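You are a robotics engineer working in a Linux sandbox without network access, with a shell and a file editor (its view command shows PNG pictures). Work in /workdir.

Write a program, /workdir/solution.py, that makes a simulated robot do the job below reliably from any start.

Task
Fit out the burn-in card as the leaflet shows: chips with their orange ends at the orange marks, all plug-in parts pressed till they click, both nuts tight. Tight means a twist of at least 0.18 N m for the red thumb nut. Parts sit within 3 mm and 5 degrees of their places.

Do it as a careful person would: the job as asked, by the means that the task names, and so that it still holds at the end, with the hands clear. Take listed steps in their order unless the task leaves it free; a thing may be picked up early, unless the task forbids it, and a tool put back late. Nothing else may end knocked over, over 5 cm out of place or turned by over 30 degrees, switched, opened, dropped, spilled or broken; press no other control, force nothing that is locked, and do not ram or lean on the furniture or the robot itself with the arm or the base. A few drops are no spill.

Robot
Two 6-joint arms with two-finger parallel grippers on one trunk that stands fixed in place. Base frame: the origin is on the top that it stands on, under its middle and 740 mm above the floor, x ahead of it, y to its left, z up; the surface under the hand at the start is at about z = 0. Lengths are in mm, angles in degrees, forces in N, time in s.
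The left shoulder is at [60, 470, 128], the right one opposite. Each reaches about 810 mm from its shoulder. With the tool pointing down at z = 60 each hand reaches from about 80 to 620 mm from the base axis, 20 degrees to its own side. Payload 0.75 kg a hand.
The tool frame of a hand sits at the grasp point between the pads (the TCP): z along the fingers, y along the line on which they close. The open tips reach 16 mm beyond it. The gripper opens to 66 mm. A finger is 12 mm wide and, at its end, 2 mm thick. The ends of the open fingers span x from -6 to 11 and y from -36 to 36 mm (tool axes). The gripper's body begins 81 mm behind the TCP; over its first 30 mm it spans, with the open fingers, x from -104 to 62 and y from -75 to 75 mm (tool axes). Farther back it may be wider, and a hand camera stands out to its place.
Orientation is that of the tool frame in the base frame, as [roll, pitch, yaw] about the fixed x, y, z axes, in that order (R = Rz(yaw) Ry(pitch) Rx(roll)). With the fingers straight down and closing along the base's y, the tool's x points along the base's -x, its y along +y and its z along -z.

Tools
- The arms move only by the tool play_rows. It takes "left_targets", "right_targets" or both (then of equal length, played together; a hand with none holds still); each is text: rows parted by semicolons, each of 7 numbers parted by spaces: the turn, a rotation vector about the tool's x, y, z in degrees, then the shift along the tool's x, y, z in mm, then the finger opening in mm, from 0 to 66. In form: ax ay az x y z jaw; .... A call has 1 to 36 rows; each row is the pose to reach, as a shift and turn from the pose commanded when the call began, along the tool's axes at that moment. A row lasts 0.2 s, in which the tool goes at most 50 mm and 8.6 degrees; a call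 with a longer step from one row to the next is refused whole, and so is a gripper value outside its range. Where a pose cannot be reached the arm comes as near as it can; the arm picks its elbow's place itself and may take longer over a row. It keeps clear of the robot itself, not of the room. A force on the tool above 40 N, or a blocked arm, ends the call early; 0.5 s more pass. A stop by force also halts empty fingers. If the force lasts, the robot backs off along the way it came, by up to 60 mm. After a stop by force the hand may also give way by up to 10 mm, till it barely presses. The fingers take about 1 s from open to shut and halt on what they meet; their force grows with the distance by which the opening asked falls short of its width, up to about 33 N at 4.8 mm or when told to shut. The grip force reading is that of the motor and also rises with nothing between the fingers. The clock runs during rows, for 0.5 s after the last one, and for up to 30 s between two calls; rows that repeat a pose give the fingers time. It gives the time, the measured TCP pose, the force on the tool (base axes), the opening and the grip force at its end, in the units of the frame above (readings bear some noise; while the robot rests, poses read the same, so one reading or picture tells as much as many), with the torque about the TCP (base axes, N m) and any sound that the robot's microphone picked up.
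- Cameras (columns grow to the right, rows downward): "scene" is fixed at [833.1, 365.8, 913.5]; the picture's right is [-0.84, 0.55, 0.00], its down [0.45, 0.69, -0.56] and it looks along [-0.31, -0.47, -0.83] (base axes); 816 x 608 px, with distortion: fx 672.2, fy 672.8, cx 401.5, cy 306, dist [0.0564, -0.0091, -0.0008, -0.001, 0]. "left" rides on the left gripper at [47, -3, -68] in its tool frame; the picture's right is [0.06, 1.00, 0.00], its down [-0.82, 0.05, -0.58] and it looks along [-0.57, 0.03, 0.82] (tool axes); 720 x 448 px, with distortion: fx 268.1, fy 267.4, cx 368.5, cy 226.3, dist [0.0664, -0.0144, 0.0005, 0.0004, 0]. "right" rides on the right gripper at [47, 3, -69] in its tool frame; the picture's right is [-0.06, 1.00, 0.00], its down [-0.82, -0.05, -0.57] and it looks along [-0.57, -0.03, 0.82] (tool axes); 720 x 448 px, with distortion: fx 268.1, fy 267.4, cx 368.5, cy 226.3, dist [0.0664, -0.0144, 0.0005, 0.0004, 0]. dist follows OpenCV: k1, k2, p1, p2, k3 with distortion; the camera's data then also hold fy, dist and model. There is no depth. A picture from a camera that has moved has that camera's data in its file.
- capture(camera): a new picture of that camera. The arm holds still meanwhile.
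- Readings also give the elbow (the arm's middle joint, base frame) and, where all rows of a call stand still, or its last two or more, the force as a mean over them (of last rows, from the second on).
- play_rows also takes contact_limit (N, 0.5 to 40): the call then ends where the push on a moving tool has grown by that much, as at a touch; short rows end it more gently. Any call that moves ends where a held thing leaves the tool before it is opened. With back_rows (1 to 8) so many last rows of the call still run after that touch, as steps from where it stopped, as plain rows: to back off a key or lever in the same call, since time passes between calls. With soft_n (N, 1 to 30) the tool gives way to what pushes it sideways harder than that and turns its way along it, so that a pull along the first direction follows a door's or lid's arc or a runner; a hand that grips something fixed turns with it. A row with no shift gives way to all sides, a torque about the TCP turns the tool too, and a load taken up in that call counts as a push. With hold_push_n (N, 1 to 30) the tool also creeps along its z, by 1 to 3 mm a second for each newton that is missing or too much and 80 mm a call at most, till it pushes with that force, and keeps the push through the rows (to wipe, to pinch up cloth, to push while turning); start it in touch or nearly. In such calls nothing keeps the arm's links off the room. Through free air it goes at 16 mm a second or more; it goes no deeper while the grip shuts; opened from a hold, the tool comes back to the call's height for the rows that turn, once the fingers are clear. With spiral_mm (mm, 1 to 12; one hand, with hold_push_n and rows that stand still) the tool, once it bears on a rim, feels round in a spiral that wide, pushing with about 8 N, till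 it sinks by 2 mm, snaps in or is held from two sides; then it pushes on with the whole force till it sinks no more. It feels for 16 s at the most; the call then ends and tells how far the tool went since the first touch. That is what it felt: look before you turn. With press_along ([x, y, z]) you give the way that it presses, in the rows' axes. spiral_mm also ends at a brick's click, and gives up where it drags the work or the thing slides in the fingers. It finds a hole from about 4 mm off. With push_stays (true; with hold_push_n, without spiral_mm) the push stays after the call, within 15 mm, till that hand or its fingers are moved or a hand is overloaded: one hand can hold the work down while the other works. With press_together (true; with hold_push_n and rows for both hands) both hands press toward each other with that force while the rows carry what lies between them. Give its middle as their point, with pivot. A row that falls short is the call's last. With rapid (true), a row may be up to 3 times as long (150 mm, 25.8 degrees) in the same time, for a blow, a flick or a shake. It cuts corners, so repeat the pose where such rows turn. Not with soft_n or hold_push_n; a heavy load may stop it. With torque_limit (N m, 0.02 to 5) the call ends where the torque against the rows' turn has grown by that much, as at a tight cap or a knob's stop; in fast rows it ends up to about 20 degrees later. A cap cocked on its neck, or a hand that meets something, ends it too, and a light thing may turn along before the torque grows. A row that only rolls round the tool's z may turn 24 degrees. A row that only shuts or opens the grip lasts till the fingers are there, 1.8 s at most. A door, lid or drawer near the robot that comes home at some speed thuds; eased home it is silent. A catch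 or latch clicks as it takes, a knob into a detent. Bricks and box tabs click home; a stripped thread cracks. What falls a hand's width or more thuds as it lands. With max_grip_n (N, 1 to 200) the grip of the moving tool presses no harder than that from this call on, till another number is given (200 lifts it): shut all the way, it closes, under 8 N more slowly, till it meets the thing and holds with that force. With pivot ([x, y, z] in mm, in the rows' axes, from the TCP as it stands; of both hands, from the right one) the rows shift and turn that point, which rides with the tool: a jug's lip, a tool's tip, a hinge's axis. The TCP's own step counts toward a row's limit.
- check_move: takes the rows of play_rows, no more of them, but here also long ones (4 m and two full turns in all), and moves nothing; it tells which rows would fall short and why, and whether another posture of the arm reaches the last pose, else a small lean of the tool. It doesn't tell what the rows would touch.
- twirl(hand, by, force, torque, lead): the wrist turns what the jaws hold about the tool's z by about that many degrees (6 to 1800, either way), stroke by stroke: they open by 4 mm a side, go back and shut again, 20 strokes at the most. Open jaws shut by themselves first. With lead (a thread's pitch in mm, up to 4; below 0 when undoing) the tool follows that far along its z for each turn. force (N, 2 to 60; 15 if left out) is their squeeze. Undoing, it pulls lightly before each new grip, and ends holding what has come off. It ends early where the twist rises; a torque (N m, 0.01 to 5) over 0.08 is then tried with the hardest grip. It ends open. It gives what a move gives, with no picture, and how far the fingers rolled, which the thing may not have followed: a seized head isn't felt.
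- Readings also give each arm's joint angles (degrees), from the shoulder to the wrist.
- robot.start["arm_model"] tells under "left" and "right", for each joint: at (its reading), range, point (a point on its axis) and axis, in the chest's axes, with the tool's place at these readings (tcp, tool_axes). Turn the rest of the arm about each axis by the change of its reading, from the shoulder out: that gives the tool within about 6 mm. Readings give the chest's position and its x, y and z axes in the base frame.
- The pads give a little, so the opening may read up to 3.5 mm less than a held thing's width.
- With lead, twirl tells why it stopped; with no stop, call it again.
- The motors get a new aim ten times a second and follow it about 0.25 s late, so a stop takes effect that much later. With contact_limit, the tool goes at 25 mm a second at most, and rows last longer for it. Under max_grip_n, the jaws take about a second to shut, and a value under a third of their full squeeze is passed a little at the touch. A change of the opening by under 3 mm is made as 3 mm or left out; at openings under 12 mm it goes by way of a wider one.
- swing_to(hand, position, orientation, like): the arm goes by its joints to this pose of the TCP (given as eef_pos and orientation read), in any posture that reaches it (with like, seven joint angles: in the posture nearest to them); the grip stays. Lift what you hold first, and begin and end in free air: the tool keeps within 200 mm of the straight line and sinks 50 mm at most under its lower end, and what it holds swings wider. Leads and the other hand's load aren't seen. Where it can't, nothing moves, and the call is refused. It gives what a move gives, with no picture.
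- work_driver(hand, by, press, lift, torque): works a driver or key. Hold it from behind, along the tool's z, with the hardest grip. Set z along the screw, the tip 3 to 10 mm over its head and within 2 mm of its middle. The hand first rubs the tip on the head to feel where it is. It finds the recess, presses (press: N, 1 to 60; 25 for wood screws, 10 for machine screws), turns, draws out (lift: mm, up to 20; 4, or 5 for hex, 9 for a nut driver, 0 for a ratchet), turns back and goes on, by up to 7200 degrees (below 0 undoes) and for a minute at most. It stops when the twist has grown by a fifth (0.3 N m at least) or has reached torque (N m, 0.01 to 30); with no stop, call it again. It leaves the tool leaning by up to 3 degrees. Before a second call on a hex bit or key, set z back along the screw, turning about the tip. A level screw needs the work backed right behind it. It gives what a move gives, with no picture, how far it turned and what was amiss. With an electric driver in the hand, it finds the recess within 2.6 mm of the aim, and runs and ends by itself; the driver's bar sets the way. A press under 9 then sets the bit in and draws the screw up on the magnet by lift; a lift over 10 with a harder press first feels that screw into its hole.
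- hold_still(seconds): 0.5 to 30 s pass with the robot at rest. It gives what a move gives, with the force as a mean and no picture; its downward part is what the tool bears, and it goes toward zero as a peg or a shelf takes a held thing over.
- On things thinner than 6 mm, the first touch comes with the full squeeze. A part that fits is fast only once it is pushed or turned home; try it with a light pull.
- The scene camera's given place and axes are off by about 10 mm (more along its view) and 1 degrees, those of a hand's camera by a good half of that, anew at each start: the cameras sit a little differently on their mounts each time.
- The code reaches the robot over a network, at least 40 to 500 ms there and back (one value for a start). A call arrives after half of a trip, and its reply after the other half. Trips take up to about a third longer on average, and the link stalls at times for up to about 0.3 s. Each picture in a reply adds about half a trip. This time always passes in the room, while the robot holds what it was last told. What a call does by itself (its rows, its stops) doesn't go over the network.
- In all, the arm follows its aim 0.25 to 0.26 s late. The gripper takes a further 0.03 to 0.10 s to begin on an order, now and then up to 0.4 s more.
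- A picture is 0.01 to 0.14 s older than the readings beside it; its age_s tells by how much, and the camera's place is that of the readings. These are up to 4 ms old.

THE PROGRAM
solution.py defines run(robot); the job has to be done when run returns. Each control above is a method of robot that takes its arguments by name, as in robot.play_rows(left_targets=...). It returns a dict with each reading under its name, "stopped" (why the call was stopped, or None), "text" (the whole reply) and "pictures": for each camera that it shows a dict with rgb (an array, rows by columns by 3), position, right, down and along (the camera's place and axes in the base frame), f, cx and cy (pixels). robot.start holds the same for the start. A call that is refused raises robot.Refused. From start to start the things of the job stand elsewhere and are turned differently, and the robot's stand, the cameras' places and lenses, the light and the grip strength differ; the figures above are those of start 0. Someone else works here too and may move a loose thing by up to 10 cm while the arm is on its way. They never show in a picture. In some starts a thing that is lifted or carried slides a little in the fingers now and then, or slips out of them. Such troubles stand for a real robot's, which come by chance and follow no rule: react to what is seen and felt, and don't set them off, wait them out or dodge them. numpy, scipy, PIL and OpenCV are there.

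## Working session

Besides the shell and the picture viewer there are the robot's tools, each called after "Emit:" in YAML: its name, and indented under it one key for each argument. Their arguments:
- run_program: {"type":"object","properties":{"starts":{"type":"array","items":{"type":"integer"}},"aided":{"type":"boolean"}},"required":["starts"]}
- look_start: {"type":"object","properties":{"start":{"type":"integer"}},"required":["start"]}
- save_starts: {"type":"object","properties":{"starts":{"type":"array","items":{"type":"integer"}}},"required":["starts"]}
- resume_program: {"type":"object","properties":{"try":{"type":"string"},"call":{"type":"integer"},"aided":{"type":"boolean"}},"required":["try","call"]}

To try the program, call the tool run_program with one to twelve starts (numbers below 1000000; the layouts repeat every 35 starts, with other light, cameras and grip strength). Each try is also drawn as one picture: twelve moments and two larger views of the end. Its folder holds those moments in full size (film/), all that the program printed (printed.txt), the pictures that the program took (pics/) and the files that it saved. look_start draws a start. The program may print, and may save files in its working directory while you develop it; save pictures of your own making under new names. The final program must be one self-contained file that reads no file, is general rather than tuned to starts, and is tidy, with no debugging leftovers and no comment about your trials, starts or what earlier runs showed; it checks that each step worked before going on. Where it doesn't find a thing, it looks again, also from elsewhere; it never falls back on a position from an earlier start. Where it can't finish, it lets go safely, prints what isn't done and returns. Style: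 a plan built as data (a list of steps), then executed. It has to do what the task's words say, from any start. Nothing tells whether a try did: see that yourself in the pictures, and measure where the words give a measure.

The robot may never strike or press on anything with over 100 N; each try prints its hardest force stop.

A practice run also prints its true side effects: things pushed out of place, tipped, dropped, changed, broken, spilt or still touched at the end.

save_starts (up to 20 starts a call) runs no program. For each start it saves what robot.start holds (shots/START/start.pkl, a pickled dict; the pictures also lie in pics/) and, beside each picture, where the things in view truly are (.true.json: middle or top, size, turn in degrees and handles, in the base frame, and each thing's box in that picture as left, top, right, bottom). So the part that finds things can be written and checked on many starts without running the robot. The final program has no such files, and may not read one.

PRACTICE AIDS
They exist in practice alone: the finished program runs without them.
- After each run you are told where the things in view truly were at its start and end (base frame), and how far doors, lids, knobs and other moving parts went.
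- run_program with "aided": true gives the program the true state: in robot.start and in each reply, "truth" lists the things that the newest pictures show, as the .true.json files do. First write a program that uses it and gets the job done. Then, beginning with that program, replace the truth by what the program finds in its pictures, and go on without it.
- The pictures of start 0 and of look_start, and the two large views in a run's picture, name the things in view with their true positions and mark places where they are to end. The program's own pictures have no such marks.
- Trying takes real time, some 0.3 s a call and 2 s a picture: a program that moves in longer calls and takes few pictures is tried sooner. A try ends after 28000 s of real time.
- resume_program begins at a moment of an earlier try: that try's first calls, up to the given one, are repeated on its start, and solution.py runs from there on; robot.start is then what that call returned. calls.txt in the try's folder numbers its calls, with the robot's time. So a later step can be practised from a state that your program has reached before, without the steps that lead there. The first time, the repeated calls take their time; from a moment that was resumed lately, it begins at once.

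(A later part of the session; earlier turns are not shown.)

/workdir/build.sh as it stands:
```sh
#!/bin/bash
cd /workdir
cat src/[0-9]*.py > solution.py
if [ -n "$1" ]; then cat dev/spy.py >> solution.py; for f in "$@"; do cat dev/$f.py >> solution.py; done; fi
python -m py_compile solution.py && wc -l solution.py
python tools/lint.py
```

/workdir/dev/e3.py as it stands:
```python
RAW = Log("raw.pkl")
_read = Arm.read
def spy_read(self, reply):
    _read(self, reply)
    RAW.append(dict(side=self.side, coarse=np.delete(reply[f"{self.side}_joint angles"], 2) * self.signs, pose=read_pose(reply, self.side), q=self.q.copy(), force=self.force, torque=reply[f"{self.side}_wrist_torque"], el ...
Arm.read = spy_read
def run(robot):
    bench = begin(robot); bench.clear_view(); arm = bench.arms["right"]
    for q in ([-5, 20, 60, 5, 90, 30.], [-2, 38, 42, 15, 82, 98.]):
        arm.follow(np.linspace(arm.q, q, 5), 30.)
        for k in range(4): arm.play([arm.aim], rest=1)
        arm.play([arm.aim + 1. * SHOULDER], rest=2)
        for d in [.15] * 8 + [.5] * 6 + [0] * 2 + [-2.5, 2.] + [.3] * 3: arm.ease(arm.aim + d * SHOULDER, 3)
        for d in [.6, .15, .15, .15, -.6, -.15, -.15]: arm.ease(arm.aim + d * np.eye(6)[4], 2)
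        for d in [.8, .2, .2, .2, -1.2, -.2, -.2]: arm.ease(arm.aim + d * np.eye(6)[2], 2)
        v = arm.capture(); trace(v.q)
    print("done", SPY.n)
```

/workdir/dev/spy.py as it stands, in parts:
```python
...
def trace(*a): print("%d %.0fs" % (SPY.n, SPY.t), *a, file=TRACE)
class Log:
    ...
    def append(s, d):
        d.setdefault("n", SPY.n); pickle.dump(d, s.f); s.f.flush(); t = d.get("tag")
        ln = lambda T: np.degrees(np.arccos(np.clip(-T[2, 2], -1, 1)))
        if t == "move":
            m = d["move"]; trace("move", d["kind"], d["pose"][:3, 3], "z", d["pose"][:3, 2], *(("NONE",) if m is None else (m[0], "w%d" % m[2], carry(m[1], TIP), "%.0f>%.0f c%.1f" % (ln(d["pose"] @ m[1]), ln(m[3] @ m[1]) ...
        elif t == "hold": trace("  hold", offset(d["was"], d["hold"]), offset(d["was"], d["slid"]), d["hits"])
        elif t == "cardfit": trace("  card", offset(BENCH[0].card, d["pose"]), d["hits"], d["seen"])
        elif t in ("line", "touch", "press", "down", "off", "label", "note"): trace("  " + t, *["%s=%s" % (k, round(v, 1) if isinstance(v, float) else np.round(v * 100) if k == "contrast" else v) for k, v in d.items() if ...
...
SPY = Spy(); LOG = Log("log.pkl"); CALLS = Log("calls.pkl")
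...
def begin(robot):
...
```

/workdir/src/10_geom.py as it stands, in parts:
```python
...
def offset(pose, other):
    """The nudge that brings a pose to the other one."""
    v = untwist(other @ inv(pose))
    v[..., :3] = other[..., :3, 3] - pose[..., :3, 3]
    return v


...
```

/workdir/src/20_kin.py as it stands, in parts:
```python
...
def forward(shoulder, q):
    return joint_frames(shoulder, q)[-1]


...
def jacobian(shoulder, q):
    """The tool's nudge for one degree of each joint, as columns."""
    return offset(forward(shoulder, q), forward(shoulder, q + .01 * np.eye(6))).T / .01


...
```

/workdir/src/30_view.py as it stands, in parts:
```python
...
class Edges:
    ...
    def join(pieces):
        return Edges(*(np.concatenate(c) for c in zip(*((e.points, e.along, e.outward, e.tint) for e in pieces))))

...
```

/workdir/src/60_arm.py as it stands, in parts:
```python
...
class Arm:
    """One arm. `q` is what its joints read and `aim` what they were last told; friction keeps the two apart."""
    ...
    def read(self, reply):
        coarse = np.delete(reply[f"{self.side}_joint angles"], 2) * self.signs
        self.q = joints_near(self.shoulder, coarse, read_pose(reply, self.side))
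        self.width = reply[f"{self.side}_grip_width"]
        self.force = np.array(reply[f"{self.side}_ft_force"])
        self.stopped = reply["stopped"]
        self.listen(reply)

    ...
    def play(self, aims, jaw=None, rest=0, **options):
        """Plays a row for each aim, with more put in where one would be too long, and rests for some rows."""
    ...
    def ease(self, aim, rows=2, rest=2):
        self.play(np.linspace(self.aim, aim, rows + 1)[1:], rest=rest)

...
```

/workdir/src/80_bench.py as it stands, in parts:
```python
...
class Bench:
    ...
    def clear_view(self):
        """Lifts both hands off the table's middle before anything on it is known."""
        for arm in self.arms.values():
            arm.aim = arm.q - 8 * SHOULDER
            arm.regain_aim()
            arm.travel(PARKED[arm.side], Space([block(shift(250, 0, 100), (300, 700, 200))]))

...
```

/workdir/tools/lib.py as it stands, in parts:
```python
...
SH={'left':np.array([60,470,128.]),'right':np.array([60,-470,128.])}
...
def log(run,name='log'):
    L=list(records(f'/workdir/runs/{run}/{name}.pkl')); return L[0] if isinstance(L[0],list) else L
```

```bash
cd /workdir/tools; python - <<'EOF'
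from lib import *
R={d['n']:d for d in log('014_start0','raw')}; C={d['n']:d for d in log('014_start0','calls')}
f=lambda v,p='%6.2f':' '.join(p%x for x in v)
prev=None
for n,d in C.items():
    if n<6: continue
    r=R[n]; a=d['aims'][-1]; e=offset(forward(SH['right'],r['coarse']),r['pose'])
    if n<45 or 50<n<66: print(n,'aim',f(a[[1,2,4]]),'raw',f(r['coarse'],'%5.1f'),'ref-raw',f((r['q']-r['coarse'])[[1,2,4]],'%5.2f'),'pose-fk',f(e,'%4.1f'),'z %.1f'%r['pose'][2,3])
EOF
```

```text
6 aim  19.70  59.10  89.80 raw  -4.8  19.8  60.4   5.0  89.9  29.9 ref-raw -0.05 -0.02 -0.04 pose-fk  0.1 -0.2  0.5 -0.0 -0.1 -0.1 z 245.6
7 aim  19.70  59.10  89.80 raw  -4.8  19.8  60.3   5.0  89.8  29.9 ref-raw -0.07  0.09 -0.02 pose-fk -0.3 -0.0 -0.1 -0.1  0.0 -0.1 z 245.7
8 aim  19.70  59.10  89.80 raw  -4.8  19.8  60.3   5.0  89.8  29.9 ref-raw -0.05  0.06 -0.01 pose-fk -0.2 -0.0 -0.1 -0.1  0.0 -0.1 z 245.7
9 aim  19.70  59.10  89.80 raw  -4.8  19.8  60.3   5.0  89.8  29.9 ref-raw -0.00 -0.03  0.02 pose-fk -0.0 -0.1  0.0 -0.1  0.0 -0.1 z 245.8
10 aim  20.70  59.10  89.80 raw  -4.8  20.9  60.1   5.3  89.7  29.9 ref-raw -0.03  0.04  0.02 pose-fk -0.2  0.3 -0.1 -0.0  0.0 -0.1 z 237.6
11 aim  20.85  59.10  89.80 raw  -4.8  20.9  60.1   5.3  89.7  29.9 ref-raw  0.01 -0.05  0.05 pose-fk -0.0  0.3  0.0 -0.0  0.0 -0.1 z 237.7
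12 aim  21.00  59.10  89.80 raw  -4.8  21.0  60.1   5.3  89.5  29.9 ref-raw -0.04 -0.07  0.09 pose-fk -0.2 -0.0  0.6  0.0 -0.0 -0.0 z 237.5
13 aim  21.15  59.10  89.80 raw  -4.8  21.5  59.8   5.2  89.9  29.9 ref-raw  0.06 -0.05  0.05 pose-fk  0.1 -0.1 -0.4 -0.0  0.1 -0.1 z 233.7
14 aim  21.30  59.10  89.80 raw  -4.8  21.7  59.8   5.1  89.9  29.9 ref-raw -0.05  0.03 -0.09 pose-fk  0.1  0.0  0.3  0.0 -0.1 -0.1 z 232.6
15 aim  21.45  59.10  89.80 raw  -4.8  21.7  59.8   5.2  89.6  29.9 ref-raw  0.01 -0.00 -0.10 pose-fk  0.4  0.2 -0.1  0.0 -0.1 -0.1 z 232.4
16 aim  21.60  59.10  89.80 raw  -4.8  21.8  59.8   5.2  89.6  29.9 ref-raw -0.02  0.05 -0.08 pose-fk  0.1 -0.0 -0.2 -0.0 -0.1 -0.1 z 231.5
17 aim  21.75  59.10  89.80 raw  -4.8  21.8  60.0   5.3  89.4  29.9 ref-raw -0.01 -0.04  0.07 pose-fk -0.2 -0.4  0.1 -0.1  0.0 -0.1 z 230.8
18 aim  21.90  59.10  89.80 raw  -4.8  22.1  60.0   5.1  89.6  29.9 ref-raw  0.06 -0.05 -0.03 pose-fk  0.3 -0.2 -0.3 -0.1 -0.0 -0.1 z 227.6
19 aim  22.40  59.10  89.80 raw  -4.8  22.5  60.0   5.2  89.7  29.9 ref-raw  0.03 -0.12  0.06 pose-fk  0.2 -0.4  0.4 -0.0 -0.0 -0.0 z 224.8
20 aim  22.90  59.10  89.80 raw  -4.8  22.9  60.0   5.3  89.6  29.9 ref-raw  0.03 -0.09 -0.05 pose-fk  0.4 -0.4  0.1 -0.1 -0.1 -0.0 z 221.2
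21 aim  23.40  59.10  89.80 raw  -4.8  23.6  59.9   5.2  89.7  29.9 ref-raw  0.01  0.06 -0.06 pose-fk  0.0 -0.4 -0.5  0.0  0.0 -0.1 z 215.0
22 aim  23.90  59.10  89.80 raw  -4.8  24.0  59.9   5.3  89.6  29.9 ref-raw  0.03  0.03 -0.04 pose-fk  0.1 -0.7 -0.5 -0.0  0.0 -0.1 z 211.6
23 aim  24.40  59.10  89.80 raw  -4.8  24.6  59.9   5.1  89.6  29.9 ref-raw -0.08  0.06 -0.02 pose-fk -0.2 -0.1  0.3  0.0 -0.0 -0.1 z 207.1
24 aim  24.90  59.10  89.80 raw  -4.8  25.2  59.9   5.3  89.6  29.9 ref-raw  0.01 -0.02 -0.01 pose-fk  0.1 -0.4 -0.1 -0.1 -0.0 -0.1 z 201.6
25 aim  24.90  59.10  89.80 raw  -4.8  25.2  59.9   5.3  89.6  29.9 ref-raw -0.01  0.05 -0.05 pose-fk  0.0 -0.4 -0.3 -0.1 -0.0 -0.1 z 201.4
26 aim  24.90  59.10  89.80 raw  -4.9  25.2  59.9   5.3  89.6  29.9 ref-raw -0.01  0.06 -0.07 pose-fk  0.0  0.4 -0.4 -0.1 -0.0  0.0 z 201.3
27 aim  22.40  59.10  89.80 raw  -4.9  24.4  59.8   5.2  89.9  29.9 ref-raw -0.03  0.00 -0.06 pose-fk  0.2  0.5  0.2  0.0 -0.1  0.0 z 209.2
28 aim  24.40  59.10  89.80 raw  -4.9  24.5  59.8   5.3  89.7  29.9 ref-raw  0.06 -0.06 -0.04 pose-fk  0.4  0.2 -0.3 -0.0 -0.0  0.0 z 208.0
29 aim  24.70  59.10  89.80 raw  -4.9  24.9  59.8   5.1  89.7  29.9 ref-raw -0.03 -0.02 -0.06 pose-fk  0.2  0.5  0.4  0.0 -0.1  0.0 z 205.1
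30 aim  25.00  59.10  89.80 raw  -4.9  25.0  59.8   5.2  89.6  29.9 ref-raw -0.02  0.04 -0.04 pose-fk  0.0  0.4 -0.1 -0.0 -0.0  0.0 z 203.8
31 aim  25.30  59.10  89.80 raw  -4.9  25.5  59.8   5.2  89.5  29.9 ref-raw  0.01 -0.04  0.08 pose-fk -0.1  0.4 -0.0 -0.1  0.1  0.0 z 199.6
32 aim  25.30  59.10  90.40 raw  -4.9  25.6  59.8   5.2  90.1  29.9 ref-raw  0.01  0.07 -0.03 pose-fk -0.1  0.2 -0.6 -0.0  0.0  0.1 z 198.0
33 aim  25.30  59.10  90.55 raw  -4.9  25.7  59.8   5.2  90.2  29.9 ref-raw -0.07  0.05 -0.08 pose-fk  0.0  0.2  0.2 -0.1 -0.1  0.1 z 197.9
34 aim  25.30  59.10  90.70 raw  -4.9  25.7  59.8   5.2  90.2  29.9 ref-raw -0.01 -0.01 -0.00 pose-fk  0.0  0.2  0.0 -0.1 -0.0  0.1 z 197.7
35 aim  25.30  59.10  90.85 raw  -4.9  25.7  60.1   5.2  90.4  29.9 ref-raw -0.08  0.04 -0.07 pose-fk  0.0  0.3  0.4  0.0 -0.1  0.0 z 196.4
36 aim  25.30  59.10  90.25 raw  -4.9  25.7  59.9   5.2  90.5  29.9 ref-raw -0.03  0.06 -0.05 pose-fk -0.0  0.4 -0.1  0.0 -0.0  0.0 z 196.9
37 aim  25.30  59.10  90.10 raw  -4.9  25.8  59.8   5.0  90.2  29.9 ref-raw -0.05 -0.01  0.03 pose-fk -0.1  0.3  0.4 -0.0 -0.0  0.1 z 197.1
38 aim  25.30  59.10  89.95 raw  -4.9  25.8  59.7   5.3  90.2  29.9 ref-raw -0.05  0.03 -0.09 pose-fk  0.2  0.4  0.2 -0.0 -0.1  0.0 z 197.6
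39 aim  25.30  59.90  89.95 raw  -4.9  25.8  60.2   5.2  89.9  29.9 ref-raw -0.01 -0.03  0.03 pose-fk -0.0  0.2  0.1 -0.1  0.0 -0.0 z 194.8
40 aim  25.30  60.10  89.95 raw  -4.9  25.8  60.5   5.2  89.9  29.9 ref-raw -0.05  0.02 -0.09 pose-fk  0.2  0.3  0.3  0.0 -0.1 -0.0 z 193.3
41 aim  25.30  60.30  89.95 raw  -4.9  25.8  60.8   5.2  89.8  29.9 ref-raw  0.04 -0.05  0.03 pose-fk  0.1  0.3 -0.1  0.0  0.0 -0.0 z 191.3
42 aim  25.30  60.50  89.95 raw  -4.9  25.8  60.8   5.3  89.9  29.9 ref-raw  0.02 -0.01  0.00 pose-fk  0.0  0.3 -0.2 -0.0  0.0  0.1 z 191.2
43 aim  25.30  59.30  89.95 raw  -4.9  25.8  60.1   5.2  90.2  29.9 ref-raw  0.04 -0.01 -0.06 pose-fk  0.3  0.4 -0.4  0.0 -0.0 -0.0 z 194.8
44 aim  25.30  59.10  89.95 raw  -4.9  25.9  60.0   5.2  90.2  29.9 ref-raw -0.05  0.03 -0.10 pose-fk  0.2  0.4  0.2 -0.0 -0.1 -0.0 z 195.0
51 aim  37.63  41.10  81.80 raw  -1.9  38.1  42.1  15.0  81.8  98.1 ref-raw -0.03 -0.02  0.05 pose-fk -0.1  0.1  0.3  0.0  0.0 -0.1 z 195.4
52 aim  38.63  41.10  81.80 raw  -1.9  38.8  42.1  15.0  81.7  98.1 ref-raw  0.04 -0.07 -0.01 pose-fk  0.2  0.0 -0.2 -0.0 -0.0 -0.1 z 187.8
53 aim  38.78  41.10  81.80 raw  -1.9  39.3  41.8  15.0  81.8  98.0 ref-raw -0.05  0.09 -0.04 pose-fk -0.1  0.3 -0.1  0.0  0.0 -0.1 z 184.5
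54 aim  38.93  41.10  81.80 raw  -1.9  39.3  41.8  15.1  81.6  97.9 ref-raw -0.05  0.04  0.02 pose-fk -0.2 -0.1  0.0 -0.1  0.0 -0.1 z 184.9
55 aim  39.08  41.10  81.80 raw  -1.9  39.6  41.6  15.1  81.9  98.1 ref-raw  0.02  0.07  0.07 pose-fk -0.4  0.2 -0.8 -0.0  0.2 -0.0 z 181.9
56 aim  39.23  41.10  81.80 raw  -1.9  39.7  41.6  15.1  81.9  98.1 ref-raw  0.02 -0.01  0.03 pose-fk -0.1  0.1 -0.4 -0.0  0.1 -0.0 z 181.3
57 aim  39.38  41.10  81.80 raw  -1.9  39.8  41.6  15.1  81.9  98.1 ref-raw -0.02 -0.07  0.03 pose-fk  0.0  0.1  0.4 -0.1 -0.0 -0.0 z 181.1
58 aim  39.53  41.10  81.80 raw  -1.9  40.0  41.7  15.1  81.9  98.2 ref-raw  0.04 -0.06  0.02 pose-fk  0.1  0.1 -0.2 -0.0  0.0 -0.0 z 177.8
59 aim  39.68  41.10  81.80 raw  -1.9  40.1  41.7  15.1  81.9  98.2 ref-raw -0.03 -0.04 -0.02 pose-fk  0.1  0.2  0.5 -0.0 -0.1 -0.0 z 177.4
60 aim  39.83  41.10  81.80 raw  -1.9  40.1  41.7  15.1  81.6  98.2 ref-raw  0.04 -0.12  0.06 pose-fk  0.1  0.4  0.1 -0.1  0.0  0.0 z 177.3
61 aim  40.33  41.10  81.80 raw  -1.8  40.5  42.5  15.1  81.2  98.0 ref-raw -0.05 -0.01  0.05 pose-fk -0.2 -0.6  0.3 -0.0  0.0 -0.1 z 168.9
62 aim  40.83  41.10  81.80 raw  -1.8  40.7  42.5  15.1  81.2  98.2 ref-raw -0.07 -0.00  0.02 pose-fk -0.1 -0.5  0.5 -0.1 -0.0 -0.1 z 167.0
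63 aim  41.33  41.10  81.80 raw  -1.8  41.7  42.3  15.1  81.3  98.2 ref-raw -0.00 -0.07  0.08 pose-fk -0.1 -0.5  0.2 -0.1  0.0 -0.0 z 157.5
64 aim  41.83  41.10  81.80 raw  -1.8  42.1  42.4  15.1  81.3  98.2 ref-raw -0.12  0.05  0.07 pose-fk -0.4 -0.6  0.7 -0.0  0.0 -0.1 z 153.3
65 aim  42.33  41.10  81.80 raw  -1.8  42.5  42.5  15.1  81.3  98.1 ref-raw -0.01 -0.08  0.06 pose-fk  0.0 -0.2  0.4 -0.0  0.0 -0.1 z 148.2
```

```bash
cd /workdir/tools; python - <<'EOF'
from lib import *
R={d['n']:d for d in log('014_start0','raw')}; C={d['n']:d for d in log('014_start0','calls')}
f=lambda v,p='%6.2f':' '.join(p%x for x in v)
for n,d in C.items():
    if n<6: continue
    r=R[n]; a=d['aims'][-1]; q=r['q']; J=jacobian(SH['right'],q).copy(); J[:3]*=180/np.pi/1000
    lag=np.degrees(-J.T@np.r_[r['force'],r['torque']]/Arm.STIFFNESS)
    if n<30 or 50<n<68: print(n,'mylag',f(a-q),'| torque lag',f(lag),'| aim err',f(lag-(a-q)))
EOF
```

```text
6 mylag  -0.03  -0.05  -1.28   0.21  -0.06   0.16 | torque lag   0.04  -0.07  -0.67   0.50  -3.80   0.21 | aim err   0.07  -0.02   0.61   0.29  -3.73   0.06
7 mylag  -0.06  -0.03  -1.29   0.26   0.02   0.14 | torque lag   0.04  -0.06  -0.60   0.56  -3.40   0.08 | aim err   0.11  -0.03   0.70   0.30  -3.42  -0.06
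8 mylag  -0.06  -0.05  -1.26   0.26   0.01   0.14 | torque lag   0.16  -0.04  -0.48   0.57  -2.81   0.18 | aim err   0.22   0.01   0.78   0.31  -2.82   0.04
9 mylag  -0.05  -0.10  -1.17   0.26  -0.02   0.15 | torque lag   0.08  -0.19  -0.58   0.65  -2.74  -0.05 | aim err   0.14  -0.09   0.60   0.39  -2.72  -0.20
10 mylag  -0.07  -0.17  -1.04  -0.11   0.08   0.16 | torque lag  -0.32  -0.23  -0.91   0.75  -4.07  -0.11 | aim err  -0.25  -0.06   0.12   0.85  -4.15  -0.27
11 mylag  -0.07  -0.06  -0.95  -0.11   0.05   0.16 | torque lag  -0.44  -0.13  -0.56   0.06  -2.65  -0.12 | aim err  -0.37  -0.07   0.39   0.17  -2.69  -0.28
12 mylag  -0.02   0.04  -0.93  -0.15   0.21   0.23 | torque lag  -0.56   0.09  -0.15  -0.55  -1.53  -0.04 | aim err  -0.54   0.06   0.77  -0.40  -1.73  -0.27
13 mylag  -0.04  -0.42  -0.65   0.03  -0.15   0.16 | torque lag  -0.19  -0.31  -0.96   0.36  -4.04   0.11 | aim err  -0.15   0.11  -0.32   0.33  -3.89  -0.05
14 mylag  -0.02  -0.35  -0.73   0.04  -0.01   0.19 | torque lag  -1.25  -0.04  -0.67  -1.71  -3.71   0.04 | aim err  -1.23   0.31   0.06  -1.75  -3.70  -0.15
15 mylag  -0.05  -0.26  -0.70  -0.03   0.30   0.20 | torque lag  -0.09   0.21   0.09   0.24  -0.23  -0.14 | aim err  -0.04   0.47   0.79   0.27  -0.53  -0.34
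16 mylag  -0.04  -0.18  -0.75   0.00   0.28   0.20 | torque lag  -0.63   0.35   0.20  -0.80  -0.37   0.01 | aim err  -0.59   0.53   0.95  -0.80  -0.65  -0.19
17 mylag  -0.01  -0.04  -0.86  -0.06   0.33   0.23 | torque lag  -0.07   0.42   0.50  -0.13   0.84   0.03 | aim err  -0.07   0.46   1.37  -0.08   0.50  -0.20
18 mylag  -0.04  -0.26  -0.85   0.15   0.23   0.18 | torque lag  -0.30  -0.24  -0.83  -0.07  -3.47   0.20 | aim err  -0.26   0.02   0.01  -0.22  -3.70   0.02
19 mylag   0.01  -0.13  -0.78  -0.03   0.04   0.28 | torque lag  -0.26   0.08  -0.11   0.15  -1.27  -0.03 | aim err  -0.28   0.20   0.66   0.18  -1.31  -0.32
20 mylag  -0.02  -0.03  -0.81  -0.04   0.25   0.27 | torque lag  -0.04   0.26   0.15  -0.04  -0.48   0.10 | aim err  -0.02   0.29   0.96  -0.00  -0.73  -0.17
21 mylag   0.02  -0.21  -0.86  -0.04   0.16   0.27 | torque lag  -0.01  -0.07  -0.56   0.82  -2.65  -0.16 | aim err  -0.04   0.14   0.30   0.86  -2.81  -0.44
22 mylag   0.04  -0.13  -0.83  -0.10   0.24   0.28 | torque lag  -0.69   0.01  -0.38  -0.23  -2.25  -0.00 | aim err  -0.73   0.14   0.45  -0.13  -2.49  -0.29
23 mylag  -0.01  -0.12  -0.86   0.05   0.22   0.24 | torque lag   0.03   0.30   0.24  -0.40  -0.15   0.16 | aim err   0.04   0.42   1.10  -0.45  -0.36  -0.08
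24 mylag  -0.00  -0.31  -0.78  -0.08   0.21   0.22 | torque lag  -0.26   0.06  -0.17   0.05  -1.13   0.01 | aim err  -0.26   0.38   0.61   0.12  -1.34  -0.21
25 mylag  -0.00  -0.29  -0.85  -0.08   0.25   0.23 | torque lag  -0.28   0.15  -0.07  -0.04  -0.90   0.01 | aim err  -0.28   0.44   0.78   0.04  -1.16  -0.22
26 mylag   0.00  -0.29  -0.86  -0.08   0.27   0.23 | torque lag  -0.53  -0.01  -0.18  -0.28  -0.91  -0.09 | aim err  -0.53   0.28   0.68  -0.20  -1.18  -0.32
27 mylag   0.01  -1.97  -0.70  -0.04  -0.04   0.23 | torque lag  -0.37  -0.43  -0.10  -0.62   1.37   0.04 | aim err  -0.38   1.55   0.60  -0.58   1.40  -0.18
28 mylag   0.04  -0.16  -0.64  -0.13   0.14   0.26 | torque lag   0.09   0.18  -0.01   0.34  -0.92  -0.10 | aim err   0.05   0.34   0.63   0.47  -1.07  -0.37
29 mylag   0.03  -0.17  -0.68   0.03   0.16   0.26 | torque lag  -0.02   0.15  -0.06  -0.55  -1.03   0.05 | aim err  -0.04   0.31   0.62  -0.59  -1.18  -0.21
51 mylag   0.07  -0.44  -0.98   0.17  -0.05  -0.01 | torque lag  -1.18  -0.38  -0.90   0.79  -4.86   0.31 | aim err  -1.25   0.06   0.08   0.62  -4.81   0.32
52 mylag   0.05  -0.22  -0.93   0.21   0.11   0.01 | torque lag  -1.33  -0.11  -0.58  -0.55  -3.87  -0.06 | aim err  -1.38   0.11   0.35  -0.76  -3.98  -0.07
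53 mylag   0.04  -0.47  -0.79   0.17   0.04   0.07 | torque lag  -1.17  -0.59  -1.32   1.86  -6.56   0.03 | aim err  -1.21  -0.11  -0.53   1.70  -6.60  -0.04
54 mylag   0.05  -0.33  -0.74   0.16   0.18   0.16 | torque lag   0.53   0.45   0.65  -0.47   2.46  -0.03 | aim err   0.48   0.78   1.40  -0.63   2.27  -0.19
55 mylag   0.03  -0.54  -0.57   0.13  -0.17   0.01 | torque lag  -0.79   0.20   0.10  -1.43  -0.33  -0.04 | aim err  -0.83   0.74   0.66  -1.56  -0.17  -0.05
56 mylag   0.04  -0.50  -0.49   0.13  -0.13   0.03 | torque lag  -1.11  -0.16  -0.74   0.08  -4.58   0.04 | aim err  -1.15   0.34  -0.24  -0.05  -4.45   0.02
57 mylag   0.04  -0.40  -0.43   0.13  -0.13   0.02 | torque lag  -1.21   0.13  -0.17  -1.36  -2.00   0.06 | aim err  -1.25   0.53   0.26  -1.49  -1.86   0.03
58 mylag   0.05  -0.51  -0.54   0.11  -0.12  -0.06 | torque lag  -0.65  -0.16  -0.52   0.31  -2.95   0.11 | aim err  -0.70   0.35   0.02   0.20  -2.82   0.17
59 mylag   0.04  -0.39  -0.56   0.11  -0.08  -0.06 | torque lag  -0.92  -0.01  -0.39  -0.41  -2.91   0.01 | aim err  -0.95   0.38   0.18  -0.53  -2.83   0.07
60 mylag   0.01  -0.32  -0.48   0.15   0.14  -0.09 | torque lag  -0.11   0.40   0.31  -0.99   0.27  -0.03 | aim err  -0.12   0.72   0.80  -1.14   0.12   0.06
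61 mylag   0.01  -0.13  -1.39   0.14   0.55   0.07 | torque lag  -0.85  -0.39  -0.95   1.38  -4.78  -0.14 | aim err  -0.86  -0.26   0.44   1.24  -5.33  -0.20
62 mylag  -0.01   0.19  -1.40   0.16   0.58  -0.09 | torque lag   0.52   0.36   0.31  -0.38   0.49  -0.19 | aim err   0.52   0.16   1.71  -0.54  -0.09  -0.10
63 mylag  -0.00  -0.37  -1.13   0.13   0.42  -0.04 | torque lag   0.01   0.41   0.57  -1.06   2.06  -0.01 | aim err   0.01   0.78   1.70  -1.20   1.64   0.03
64 mylag   0.03  -0.16  -1.35   0.09   0.43  -0.07 | torque lag  -1.29  -0.45  -1.07   0.69  -5.48   0.09 | aim err  -1.32  -0.29   0.28   0.60  -5.90   0.16
65 mylag  -0.03  -0.16  -1.32   0.12   0.44  -0.07 | torque lag  -1.47  -0.53  -1.25   0.80  -6.21  -0.19 | aim err  -1.44  -0.37   0.08   0.68  -6.66  -0.13
66 mylag   0.00  -0.07  -1.22   0.09   0.46  -0.05 | torque lag  -0.45  -0.12  -0.52   0.66  -3.17   0.09 | aim err  -0.46  -0.04   0.70   0.57  -3.63   0.14
67 mylag   0.00  -0.10  -1.21   0.09   0.48  -0.04 | torque lag  -0.59  -0.11  -0.50   0.31  -3.01   0.04 | aim err  -0.59  -0.01   0.71   0.22  -3.49   0.08
```

```bash
cd /workdir && python - <<'EOF'
s=open('dev/e3.py').read()
s=s[:s.index('def run(')]+'''def run(robot):
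    bench = begin(robot); bench.clear_view(); arm = bench.arms["right"]
    A = np.array([-5, 15, 50, 10, 80, 30.])
    for d, rows, rest in ((np.ones(6) * .6, 1, 1), (np.ones(6) * .6, 1, 1), (np.ones(6) * .6, 3, 4), (np.array([1, 1, 1, 1, 1, 1]) * 1.8, 1, 1)):
        arm.play(np.linspace(arm.aim, A - 4, 8)); arm.play([A - 2, A - 1, A], rest=1)
        for k in range(12 if d[0] < 1 else 6): arm.ease(arm.aim + d, rows, rest)
    print("done", SPY.n)
'''
open('dev/e3.py','w').write(s)
EOF
./build.sh e3
```

```text
2334 solution.py
undefined {} attrs {'ravel': 664}
unused []
```

Emit:
run_program:
  starts: [0]
  aided: true

```text
start 0: the program ran to its end; ended at 87 s after 54 calls; force stops 0; side effects: none; picture: runs/015_start0/film.png
truly, at the start (base frame, mm): burn-in card middle [475.0, -170.0, 46.0], turned 90.0 degrees; heat sink middle [517.0, -514.0, 22.0], turned -102.0 degrees; heat sink middle [612.0, -567.0, 22.0], turned -171.0 degrees; heat sink middle [643.0, -434.0, 25.0], turned 76.0 degrees; heat sink middle [496.0, -366.0, 22.0], turned -97.0 degrees; clamp bar middle [380.0, 140.0, 21.0], turned 90.0 degrees; chip carrier middle [430.0, -514.0, 16.0], turned 126.0 degrees; chip carrier middle [608.0, -504.0, 16.0], turned 175.0 degrees; chip carrier middle [558.0, -456.0, 16.0], turned -65.0 degrees; chip carrier middle [590.0, -375.0, 16.0], turned -26.0 degrees; yellow load module middle [410.0, -445.0, 22.0], turned 90.0 degrees; red load module middle [376.0, -506.0, 17.0], turned -20.0 degrees; white load module middle [288.0, -483.0, 9.0], turned -158.0 degrees; blue load module middle [290.0, -403.0, 9.0], turned 105.0 degrees; orange fuse holder middle [451.0, 219.0, 15.0], turned 166.0 degrees; orange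 fuse holder middle [435.0, 119.0, 15.0], turned -63.0 degrees
truly, at the end (base frame, mm): burn-in card middle [475.0, -170.0, 46.0], turned 90.0 degrees; heat sink middle [517.0, -514.0, 22.0], turned -102.0 degrees; heat sink middle [612.0, -567.0, 22.0], turned -171.0 degrees; heat sink middle [643.0, -434.0, 25.0], turned 76.0 degrees; heat sink middle [496.0, -366.0, 22.0], turned -97.0 degrees; clamp bar middle [380.0, 140.0, 21.0], turned 90.0 degrees; chip carrier middle [430.0, -514.0, 16.0], turned 126.0 degrees; chip carrier middle [608.0, -504.0, 16.0], turned 175.0 degrees; chip carrier middle [558.0, -456.0, 16.0], turned -65.0 degrees; chip carrier middle [590.0, -375.0, 16.0], turned -26.0 degrees; yellow load module middle [410.0, -445.0, 22.0], turned 90.0 degrees; red load module middle [376.0, -506.0, 17.0], turned -20.0 degrees; white load module middle [288.0, -483.0, 9.0], turned -158.0 degrees; blue load module middle [290.0, -403.0, 9.0], turned 105.0 degrees; orange fuse holder middle [451.0, 219.0, 15.0], turned 166.0 degrees; orange fuse holder middle [435.0, 119.0, 15.0], turned -63.0 degrees
done 54
```

```bash
cd /workdir/tools; python - <<'EOF'
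from lib import *
R={d['n']:d for d in log('015_start0','raw')}; C={d['n']:d for d in log('015_start0','calls')}
f=lambda v,p='%5.2f':' '.join(p%x for x in v)
for n,d in C.items():
    if n<6: continue
    r=R[n]; a=d['aims'][-1]; q=r['q']
    print(n,'%5.1f'%a[0],'lag',f(a-q),'|',f(offset(forward(SH['right'],a),r['pose']),'%4.1f'))
EOF
```

```text
6  -5.0 lag -0.03 -0.61  1.01  0.27 -0.48 -0.15 |  1.7 -0.8  0.1 -0.2  0.1 -0.1
7  -4.4 lag  0.06 -0.71  0.89  0.17 -0.37 -0.20 |  2.4 -1.3 -1.4 -0.1  0.2 -0.2
8  -3.8 lag -0.01 -0.58  0.64  0.42 -0.05 -0.15 |  2.6 -1.5 -1.4 -0.3  0.0 -0.3
9  -3.2 lag  0.06 -0.39 -0.12  0.38  0.09 -0.11 |  1.6 -1.9 -4.6 -0.3  0.5 -0.3
10  -2.6 lag  0.02 -0.38  0.25  0.29  0.03 -0.06 |  1.8 -1.2 -2.1 -0.2  0.1 -0.2
11  -2.0 lag  0.08 -0.39  0.26  0.25 -0.27 -0.14 |  0.9 -1.6 -2.6 -0.2  0.4 -0.2
12  -1.4 lag -0.03 -0.32  0.12  0.43  0.17 -0.07 |  1.8 -1.2 -2.3 -0.4  0.0 -0.2
13  -0.8 lag  0.12 -0.26  0.10  0.13 -0.11 -0.14 |  0.7 -1.5 -2.1 -0.1  0.3 -0.3
14  -0.2 lag  0.01 -0.20 -0.16  0.45  0.22 -0.04 |  1.1 -1.6 -3.0 -0.4  0.2 -0.2
15   0.4 lag  0.09 -0.37  0.05  0.28  0.00  0.03 |  1.2 -1.8 -3.4 -0.3  0.3 -0.1
16   1.0 lag -0.02 -0.30 -0.09  0.39  0.25  0.02 |  1.5 -1.2 -3.4 -0.4  0.1 -0.1
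17   1.6 lag -0.03 -0.04 -0.41  0.38  0.44  0.09 |  0.8 -1.0 -2.9 -0.4  0.0 -0.1
18   2.2 lag  0.11 -0.45 -0.05  0.19  0.02 -0.06 |  1.1 -1.6 -4.6 -0.2  0.5 -0.2
19  -9.0 lag -0.36 -1.68 -0.53  0.08 -0.62 -0.69 |  7.7  1.8 -20.5  0.8  2.8 -0.1
20  -5.0 lag -0.22 -0.33  0.16  0.32  0.04 -0.27 |  1.6  0.8 -2.1 -0.1  0.2 -0.1
21  -4.4 lag -0.20 -0.48  0.35  0.53  0.01 -0.26 |  2.2 -0.1 -2.4 -0.3  0.2 -0.2
22  -3.8 lag -0.12 -0.47  0.13  0.32  0.10 -0.40 |  2.2 -0.2 -3.5 -0.1  0.3 -0.4
23  -3.2 lag -0.22 -0.24 -0.32  0.18  0.42 -0.31 |  1.8  1.3 -3.8  0.0  0.2 -0.2
24  -2.6 lag  0.01 -0.25 -0.22  0.24  0.43 -0.08 |  2.0 -1.0 -3.3 -0.2  0.1 -0.3
25  -2.0 lag -0.15 -0.31 -0.20  0.47  0.39 -0.15 |  2.0 -0.4 -4.0 -0.4  0.2 -0.2
26  -1.4 lag -0.01 -0.71  0.38  0.30 -0.05 -0.17 |  2.7 -1.0 -4.3 -0.2  0.4 -0.2
27  -0.8 lag -0.04 -0.53  0.32  0.37  0.08 -0.21 |  2.4 -0.9 -3.1 -0.3  0.2 -0.3
28  -0.2 lag  0.08 -0.48  0.02  0.17  0.08 -0.18 |  1.7 -1.3 -4.3 -0.1  0.4 -0.3
29   0.4 lag  0.02 -0.21 -0.24  0.28  0.44 -0.01 |  1.6 -1.2 -3.3 -0.2  0.0 -0.2
30   1.0 lag  0.21 -0.37  0.05  0.06  0.27  0.11 |  2.2 -2.1 -2.9 -0.1  0.0 -0.2
31   1.6 lag  0.01 -0.67  0.42  0.39 -0.09 -0.13 |  2.3 -1.3 -4.0 -0.4  0.4 -0.2
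32   2.2 lag  0.03 -0.28 -0.26  0.46  0.42  0.13 |  1.6 -1.8 -4.3 -0.5  0.1 -0.1
33  -9.0 lag -0.04 -1.58 -0.54 -0.11 -0.80 -0.36 |  6.5 -0.2 -20.0  0.8  2.8 -0.1
34  -5.0 lag  0.02  0.31 -0.91  0.41  0.68 -0.04 |  0.0 -1.7 -2.2 -0.3 -0.0 -0.3
35  -4.4 lag  0.20 -0.23 -0.55  0.20 -0.15  0.22 |  0.0 -2.5 -6.2 -0.2  0.9 -0.1
36  -3.8 lag  0.23 -0.19 -0.26  0.08  0.25  0.29 |  1.2 -2.5 -3.1 -0.2  0.2 -0.1
37  -3.2 lag  0.04 -0.36  0.01  0.58  0.11  0.03 |  1.7 -2.4 -3.5 -0.5  0.3 -0.2
38  -2.6 lag  0.25 -0.25 -0.27 -0.10  0.24  0.05 |  1.4 -2.0 -3.7  0.1  0.2 -0.2
39  -2.0 lag  0.02 -0.38 -0.37  0.32 -0.00  0.02 |  0.8 -1.3 -6.2 -0.3  0.8 -0.1
40  -1.4 lag  0.09 -0.22 -0.43  0.16  0.30  0.01 |  1.1 -1.4 -4.5 -0.1  0.4 -0.2
41  -0.8 lag -0.01 -0.34 -0.10  0.41  0.19 -0.26 |  1.5 -1.3 -3.9 -0.3  0.3 -0.4
42  -0.2 lag  0.13 -0.27 -0.37  0.25  0.24  0.03 |  1.0 -2.0 -4.7 -0.2  0.4 -0.2
43   0.4 lag  0.24 -0.29 -0.22  0.12  0.17  0.32 |  1.1 -2.6 -4.0 -0.2  0.3 -0.0
44   1.0 lag  0.23 -0.56 -0.05  0.28 -0.31 -0.04 |  0.6 -3.0 -5.9 -0.3  0.9 -0.2
45   1.6 lag  0.01 -0.40 -0.12  0.28  0.18 -0.17 |  1.4 -1.0 -4.5 -0.2  0.4 -0.3
46   2.2 lag  0.20 -0.26 -0.46  0.12  0.30  0.22 |  0.8 -2.2 -5.0 -0.2  0.4 -0.1
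47  -9.0 lag  0.03 -1.59 -1.02 -0.33 -0.45 -0.05 |  7.5 -0.3 -22.5  0.8  3.0  0.2
48  -5.0 lag  0.14 -0.01 -0.77  0.28  0.61  0.09 |  1.2 -2.4 -4.3 -0.3  0.2 -0.3
49  -3.2 lag  0.04 -0.02 -0.33  0.27  0.08  0.20 | -0.0 -1.3 -2.5 -0.3  0.2  0.0
50  -1.4 lag -0.16  0.04 -0.68  0.16  0.57 -0.05 |  0.6  0.9 -3.3 -0.1  0.1 -0.1
51   0.4 lag -0.04 -0.36  0.07  0.27  0.10  0.03 |  1.4 -0.6 -3.1 -0.3  0.2 -0.0
52   2.2 lag -0.13 -0.17 -0.12  0.17  0.13 -0.18 |  0.4  0.5 -2.4 -0.1  0.2 -0.1
53   4.0 lag -0.10 -0.18  0.00  0.11  0.12 -0.31 |  0.6  0.5 -1.7 -0.1  0.2 -0.3
54   5.8 lag -0.11 -0.55  0.58  0.22 -0.24 -0.17 |  1.4  0.4 -2.0 -0.2  0.2  0.0
```

```bash
cd /workdir/tools; cat > st.py <<'EOF'
from lib import *
import re
# st.py RUN... : one line per run with hops per step; pick errors
P=[];H=collections.defaultdict(list)
for run in sys.argv[1:]:
    out=[];cur=None
    for l in open(f'/workdir/runs/{run}/trace.txt'):
        w=l.split()
        if len(w)>2 and w[2]=='==':
            if cur and cur[0]!='recover' and (cur[2] or cur[3]): out.append('%s:%d%s(%d)'%(cur[0],cur[2],cur[3],int(w[0])-cur[1]))
            cur=[(w[3][0] if 'top' in l else '')+w[-1][-5:],int(w[0]),0,'']
        elif 'line hop' in l: cur[2]+=1
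        elif 'what=tamp' in l: cur[3]+='T'
        elif 'MISHAP' in l: cur[3]+='!'
        elif ' move ' in l and 'final' not in l: cur[3]+='r'
    print(run,' '.join(out))
    P+=[d['error'] for d in log(run) if d.get('what')=='pick']
    c=collections.Counter(d['extra'].split('<')[2 if d['extra'].split('<')[1] in('step','follow') else 1] for d in log(run,'calls')); print('   ',dict(c.most_common(9)))
P=np.array(P); print('pick n',len(P),'med',np.median(P,0),'p10',np.percentile(P,10,axis=0),'p90',np.percentile(P,90,axis=0))
EOF
python st.py 013_start0 013_start1 013_start2 013_start6
```

```text
013_start0 U1:1(38) U2:1(37) U3:1(34) U4:1(33) hU1:1(48) hU2:1(25) hU3:1(44) hU4:1(47) studs:9r!(230) studs:0!(6) studs:0!(0) studs:0!(0) S1:2r(73) down:0!(8) down:0!(8) down:0!(8) down:0!(8) S2:1(35) down:0!(8) down:0!(8) down:0!(8) down:0!(8) R1:1(39) R2:4(147) R3:1r(86) R4:1T!(64) R4:1T!(62) R4:1T(56) F1:1r(82) F2:1r(53) K1:0!(3) K1:0r!(5) K1:0r!(14) K1:0r!(28)
    {'hang': 361, 'trim': 241, 'travel': 237, 'lower': 157, 'approach': 136, 'glide': 66, 'run_down': 56, 'press': 54, 'relax': 27}
013_start1 U1:1(33) U2:1(42) U3:0r!(36) U3:1(39) U4:3rT(134) hU1:1(37) hU2:1(37) hU3:1(36) hU4:1r(92) studs:4(96) S1:1r(62) down:0!(8) down:0!(8) down:0!(8) down:0!(8) S2:2(50) down:0!(8) down:0!(8) down:0!(8) down:0!(8) R1:1rT(96) R2:5T!(161) R2:1T!(71) R2:1T!(57) R2:2T!(72) R3:6rT!(228) R3:0!(27) R3:0!(2) R3:0!(16)
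    {'hang': 359, 'trim': 290, 'lower': 176, 'travel': 151, 'approach': 146, 'press': 94, 'glide': 73, 'run_down': 56, 'relax': 33}
013_start2 U1:1(28) U2:1(51) U3:1(31) U4:2T(71) hU1:2(58) hU2:1(53) hU3:0r!(26) hU3:1r(48) hU4:0r!(32) hU4:0r!(32) hU4:0r!(37) hU4:0r!(26) studs:12!(256) studs:2(63) S1:0!(4) S1:0!(49) S1:2(51) down:0!(11) down:0!(8) down:0!(8) down:0!(8) S2:1(37) down:0!(8) down:0!(8) down:0!(8) down:0!(10) R1:1r(77) R2:3rT!(116) R2:1(51) R3:12r!(284) R3:1(46) R4:0r!(44) R4:1T(64) F1:1rrr(129) F2:1rr(92) K1:0!(7) K1:12!(254) K1:9!(199) K1:12!(234)
    {'hang': 793, 'trim': 521, 'lower': 264, 'approach': 223, 'travel': 204, 'press': 130, 'glide': 97, 'entries': 63, 'relax': 44}
013_start6 U1:0!(17) U1:1(32) U2:1(30) U3:0!(12) U3:1(40) U4:1(42) hU1:1(33) hU2:2(43) hU3:0r!(32) hU3:1(41) hU4:1(47) studs:12!(305) studs:0!(16) studs:0!(4) studs:11!(260) S1:0r!(33) S1:1(41) down:0!(8) down:0!(8) down:0!(9) down:0!(8) S2:1(42) down:0!(8) down:0!(8) down:0!(14) down:0!(7) R1:8(174) R2:1T(60) R3:8T!(170) R3:0!(13) R3:0!(4) R3:0!(3)
    {'hang': 519, 'trim': 308, 'lower': 165, 'travel': 134, 'approach': 134, 'glide': 50, 'press': 50, 'run_down': 42, 'entries': 38}
pick n 113 med [ 0.26 -0.03  0.1   0.06 -0.32 -0.09] p10 [-0.87 -1.11 -2.04 -0.5  -0.99 -0.42] p90 [1.76 1.02 1.85 0.55 0.21 0.32]
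```

```bash
cd /workdir; wc -l src/*.py dev/*.py tools/*.py; ls runs | tail -20; cat build.sh
```

```text
    20 src/00_head.py
    87 src/10_geom.py
    51 src/20_kin.py
   203 src/30_view.py
    48 src/40_card.py
   130 src/42_parts.py
    66 src/45_hand.py
    61 src/50_calibration.py
    52 src/55_space.py
   269 src/60_arm.py
   140 src/65_room.py
   162 src/68_finding.py
   132 src/70_planner.py
   183 src/80_bench.py
   147 src/82_looking.py
   182 src/85_handling.py
   127 src/87_fitting.py
    72 src/88_nuts.py
   108 src/90_plan.py
    33 dev/e1.py
    14 dev/e2.py
    13 dev/e3.py
    21 dev/full.py
    81 dev/spy.py
    30 dev/survey.py
    73 tools/ba.py
    17 tools/ba2.py
    11 tools/bar.py
    35 tools/base0.py
    18 tools/base1.py
    36 tools/cal.py
    21 tools/cal2.py
    24 tools/cal3.py
    17 tools/cal8.py
     9 tools/cl.py
    23 tools/det.py
     8 tools/ed.py
    24 tools/fing.py
    45 tools/fing2.py
    26 tools/fr.py
    26 tools/geo.py
    22 tools/goals.py
    29 tools/grip.py
    19 tools/hb.py
    18 tools/hb2.py
    15 tools/ih.py
     8 tools/ih2.py
    55 tools/k.py
    20 tools/kin0.py
    32 tools/lab.py
    27 tools/lab2.py
    12 tools/lab3.py
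    17 tools/lagfit.py
    31 tools/lib.py
    16 tools/lint.py
    34 tools/mf.py
    16 tools/ov.py
     9 tools/ov2.py
    10 tools/ov3.py
     9 tools/ov4.py
    30 tools/plan0.py
    16 tools/plan1.py
     5 tools/rec.py
    19 tools/st.py
    14 tools/t.py
    10 tools/t2.py
    23 tools/t3.py
     9 tools/tab.py
     9 tools/tr.py
    12 tools/vw.py
  3391 total
005_start8
006_start8
007_start17
008_start0
009_start19
009_start4
009_start6
009_start9
010_start0
010_start19
011_start0
012_start0
012_start19
012_start4
013_start0
013_start1
013_start2
013_start6
014_start0
015_start0
#!/bin/bash
cd /workdir
cat src/[0-9]*.py > solution.py
if [ -n "$1" ]; then cat dev/spy.py >> solution.py; for f in "$@"; do cat dev/$f.py >> solution.py; done; fi
python -m py_compile solution.py && wc -l solution.py
python tools/lint.py
```

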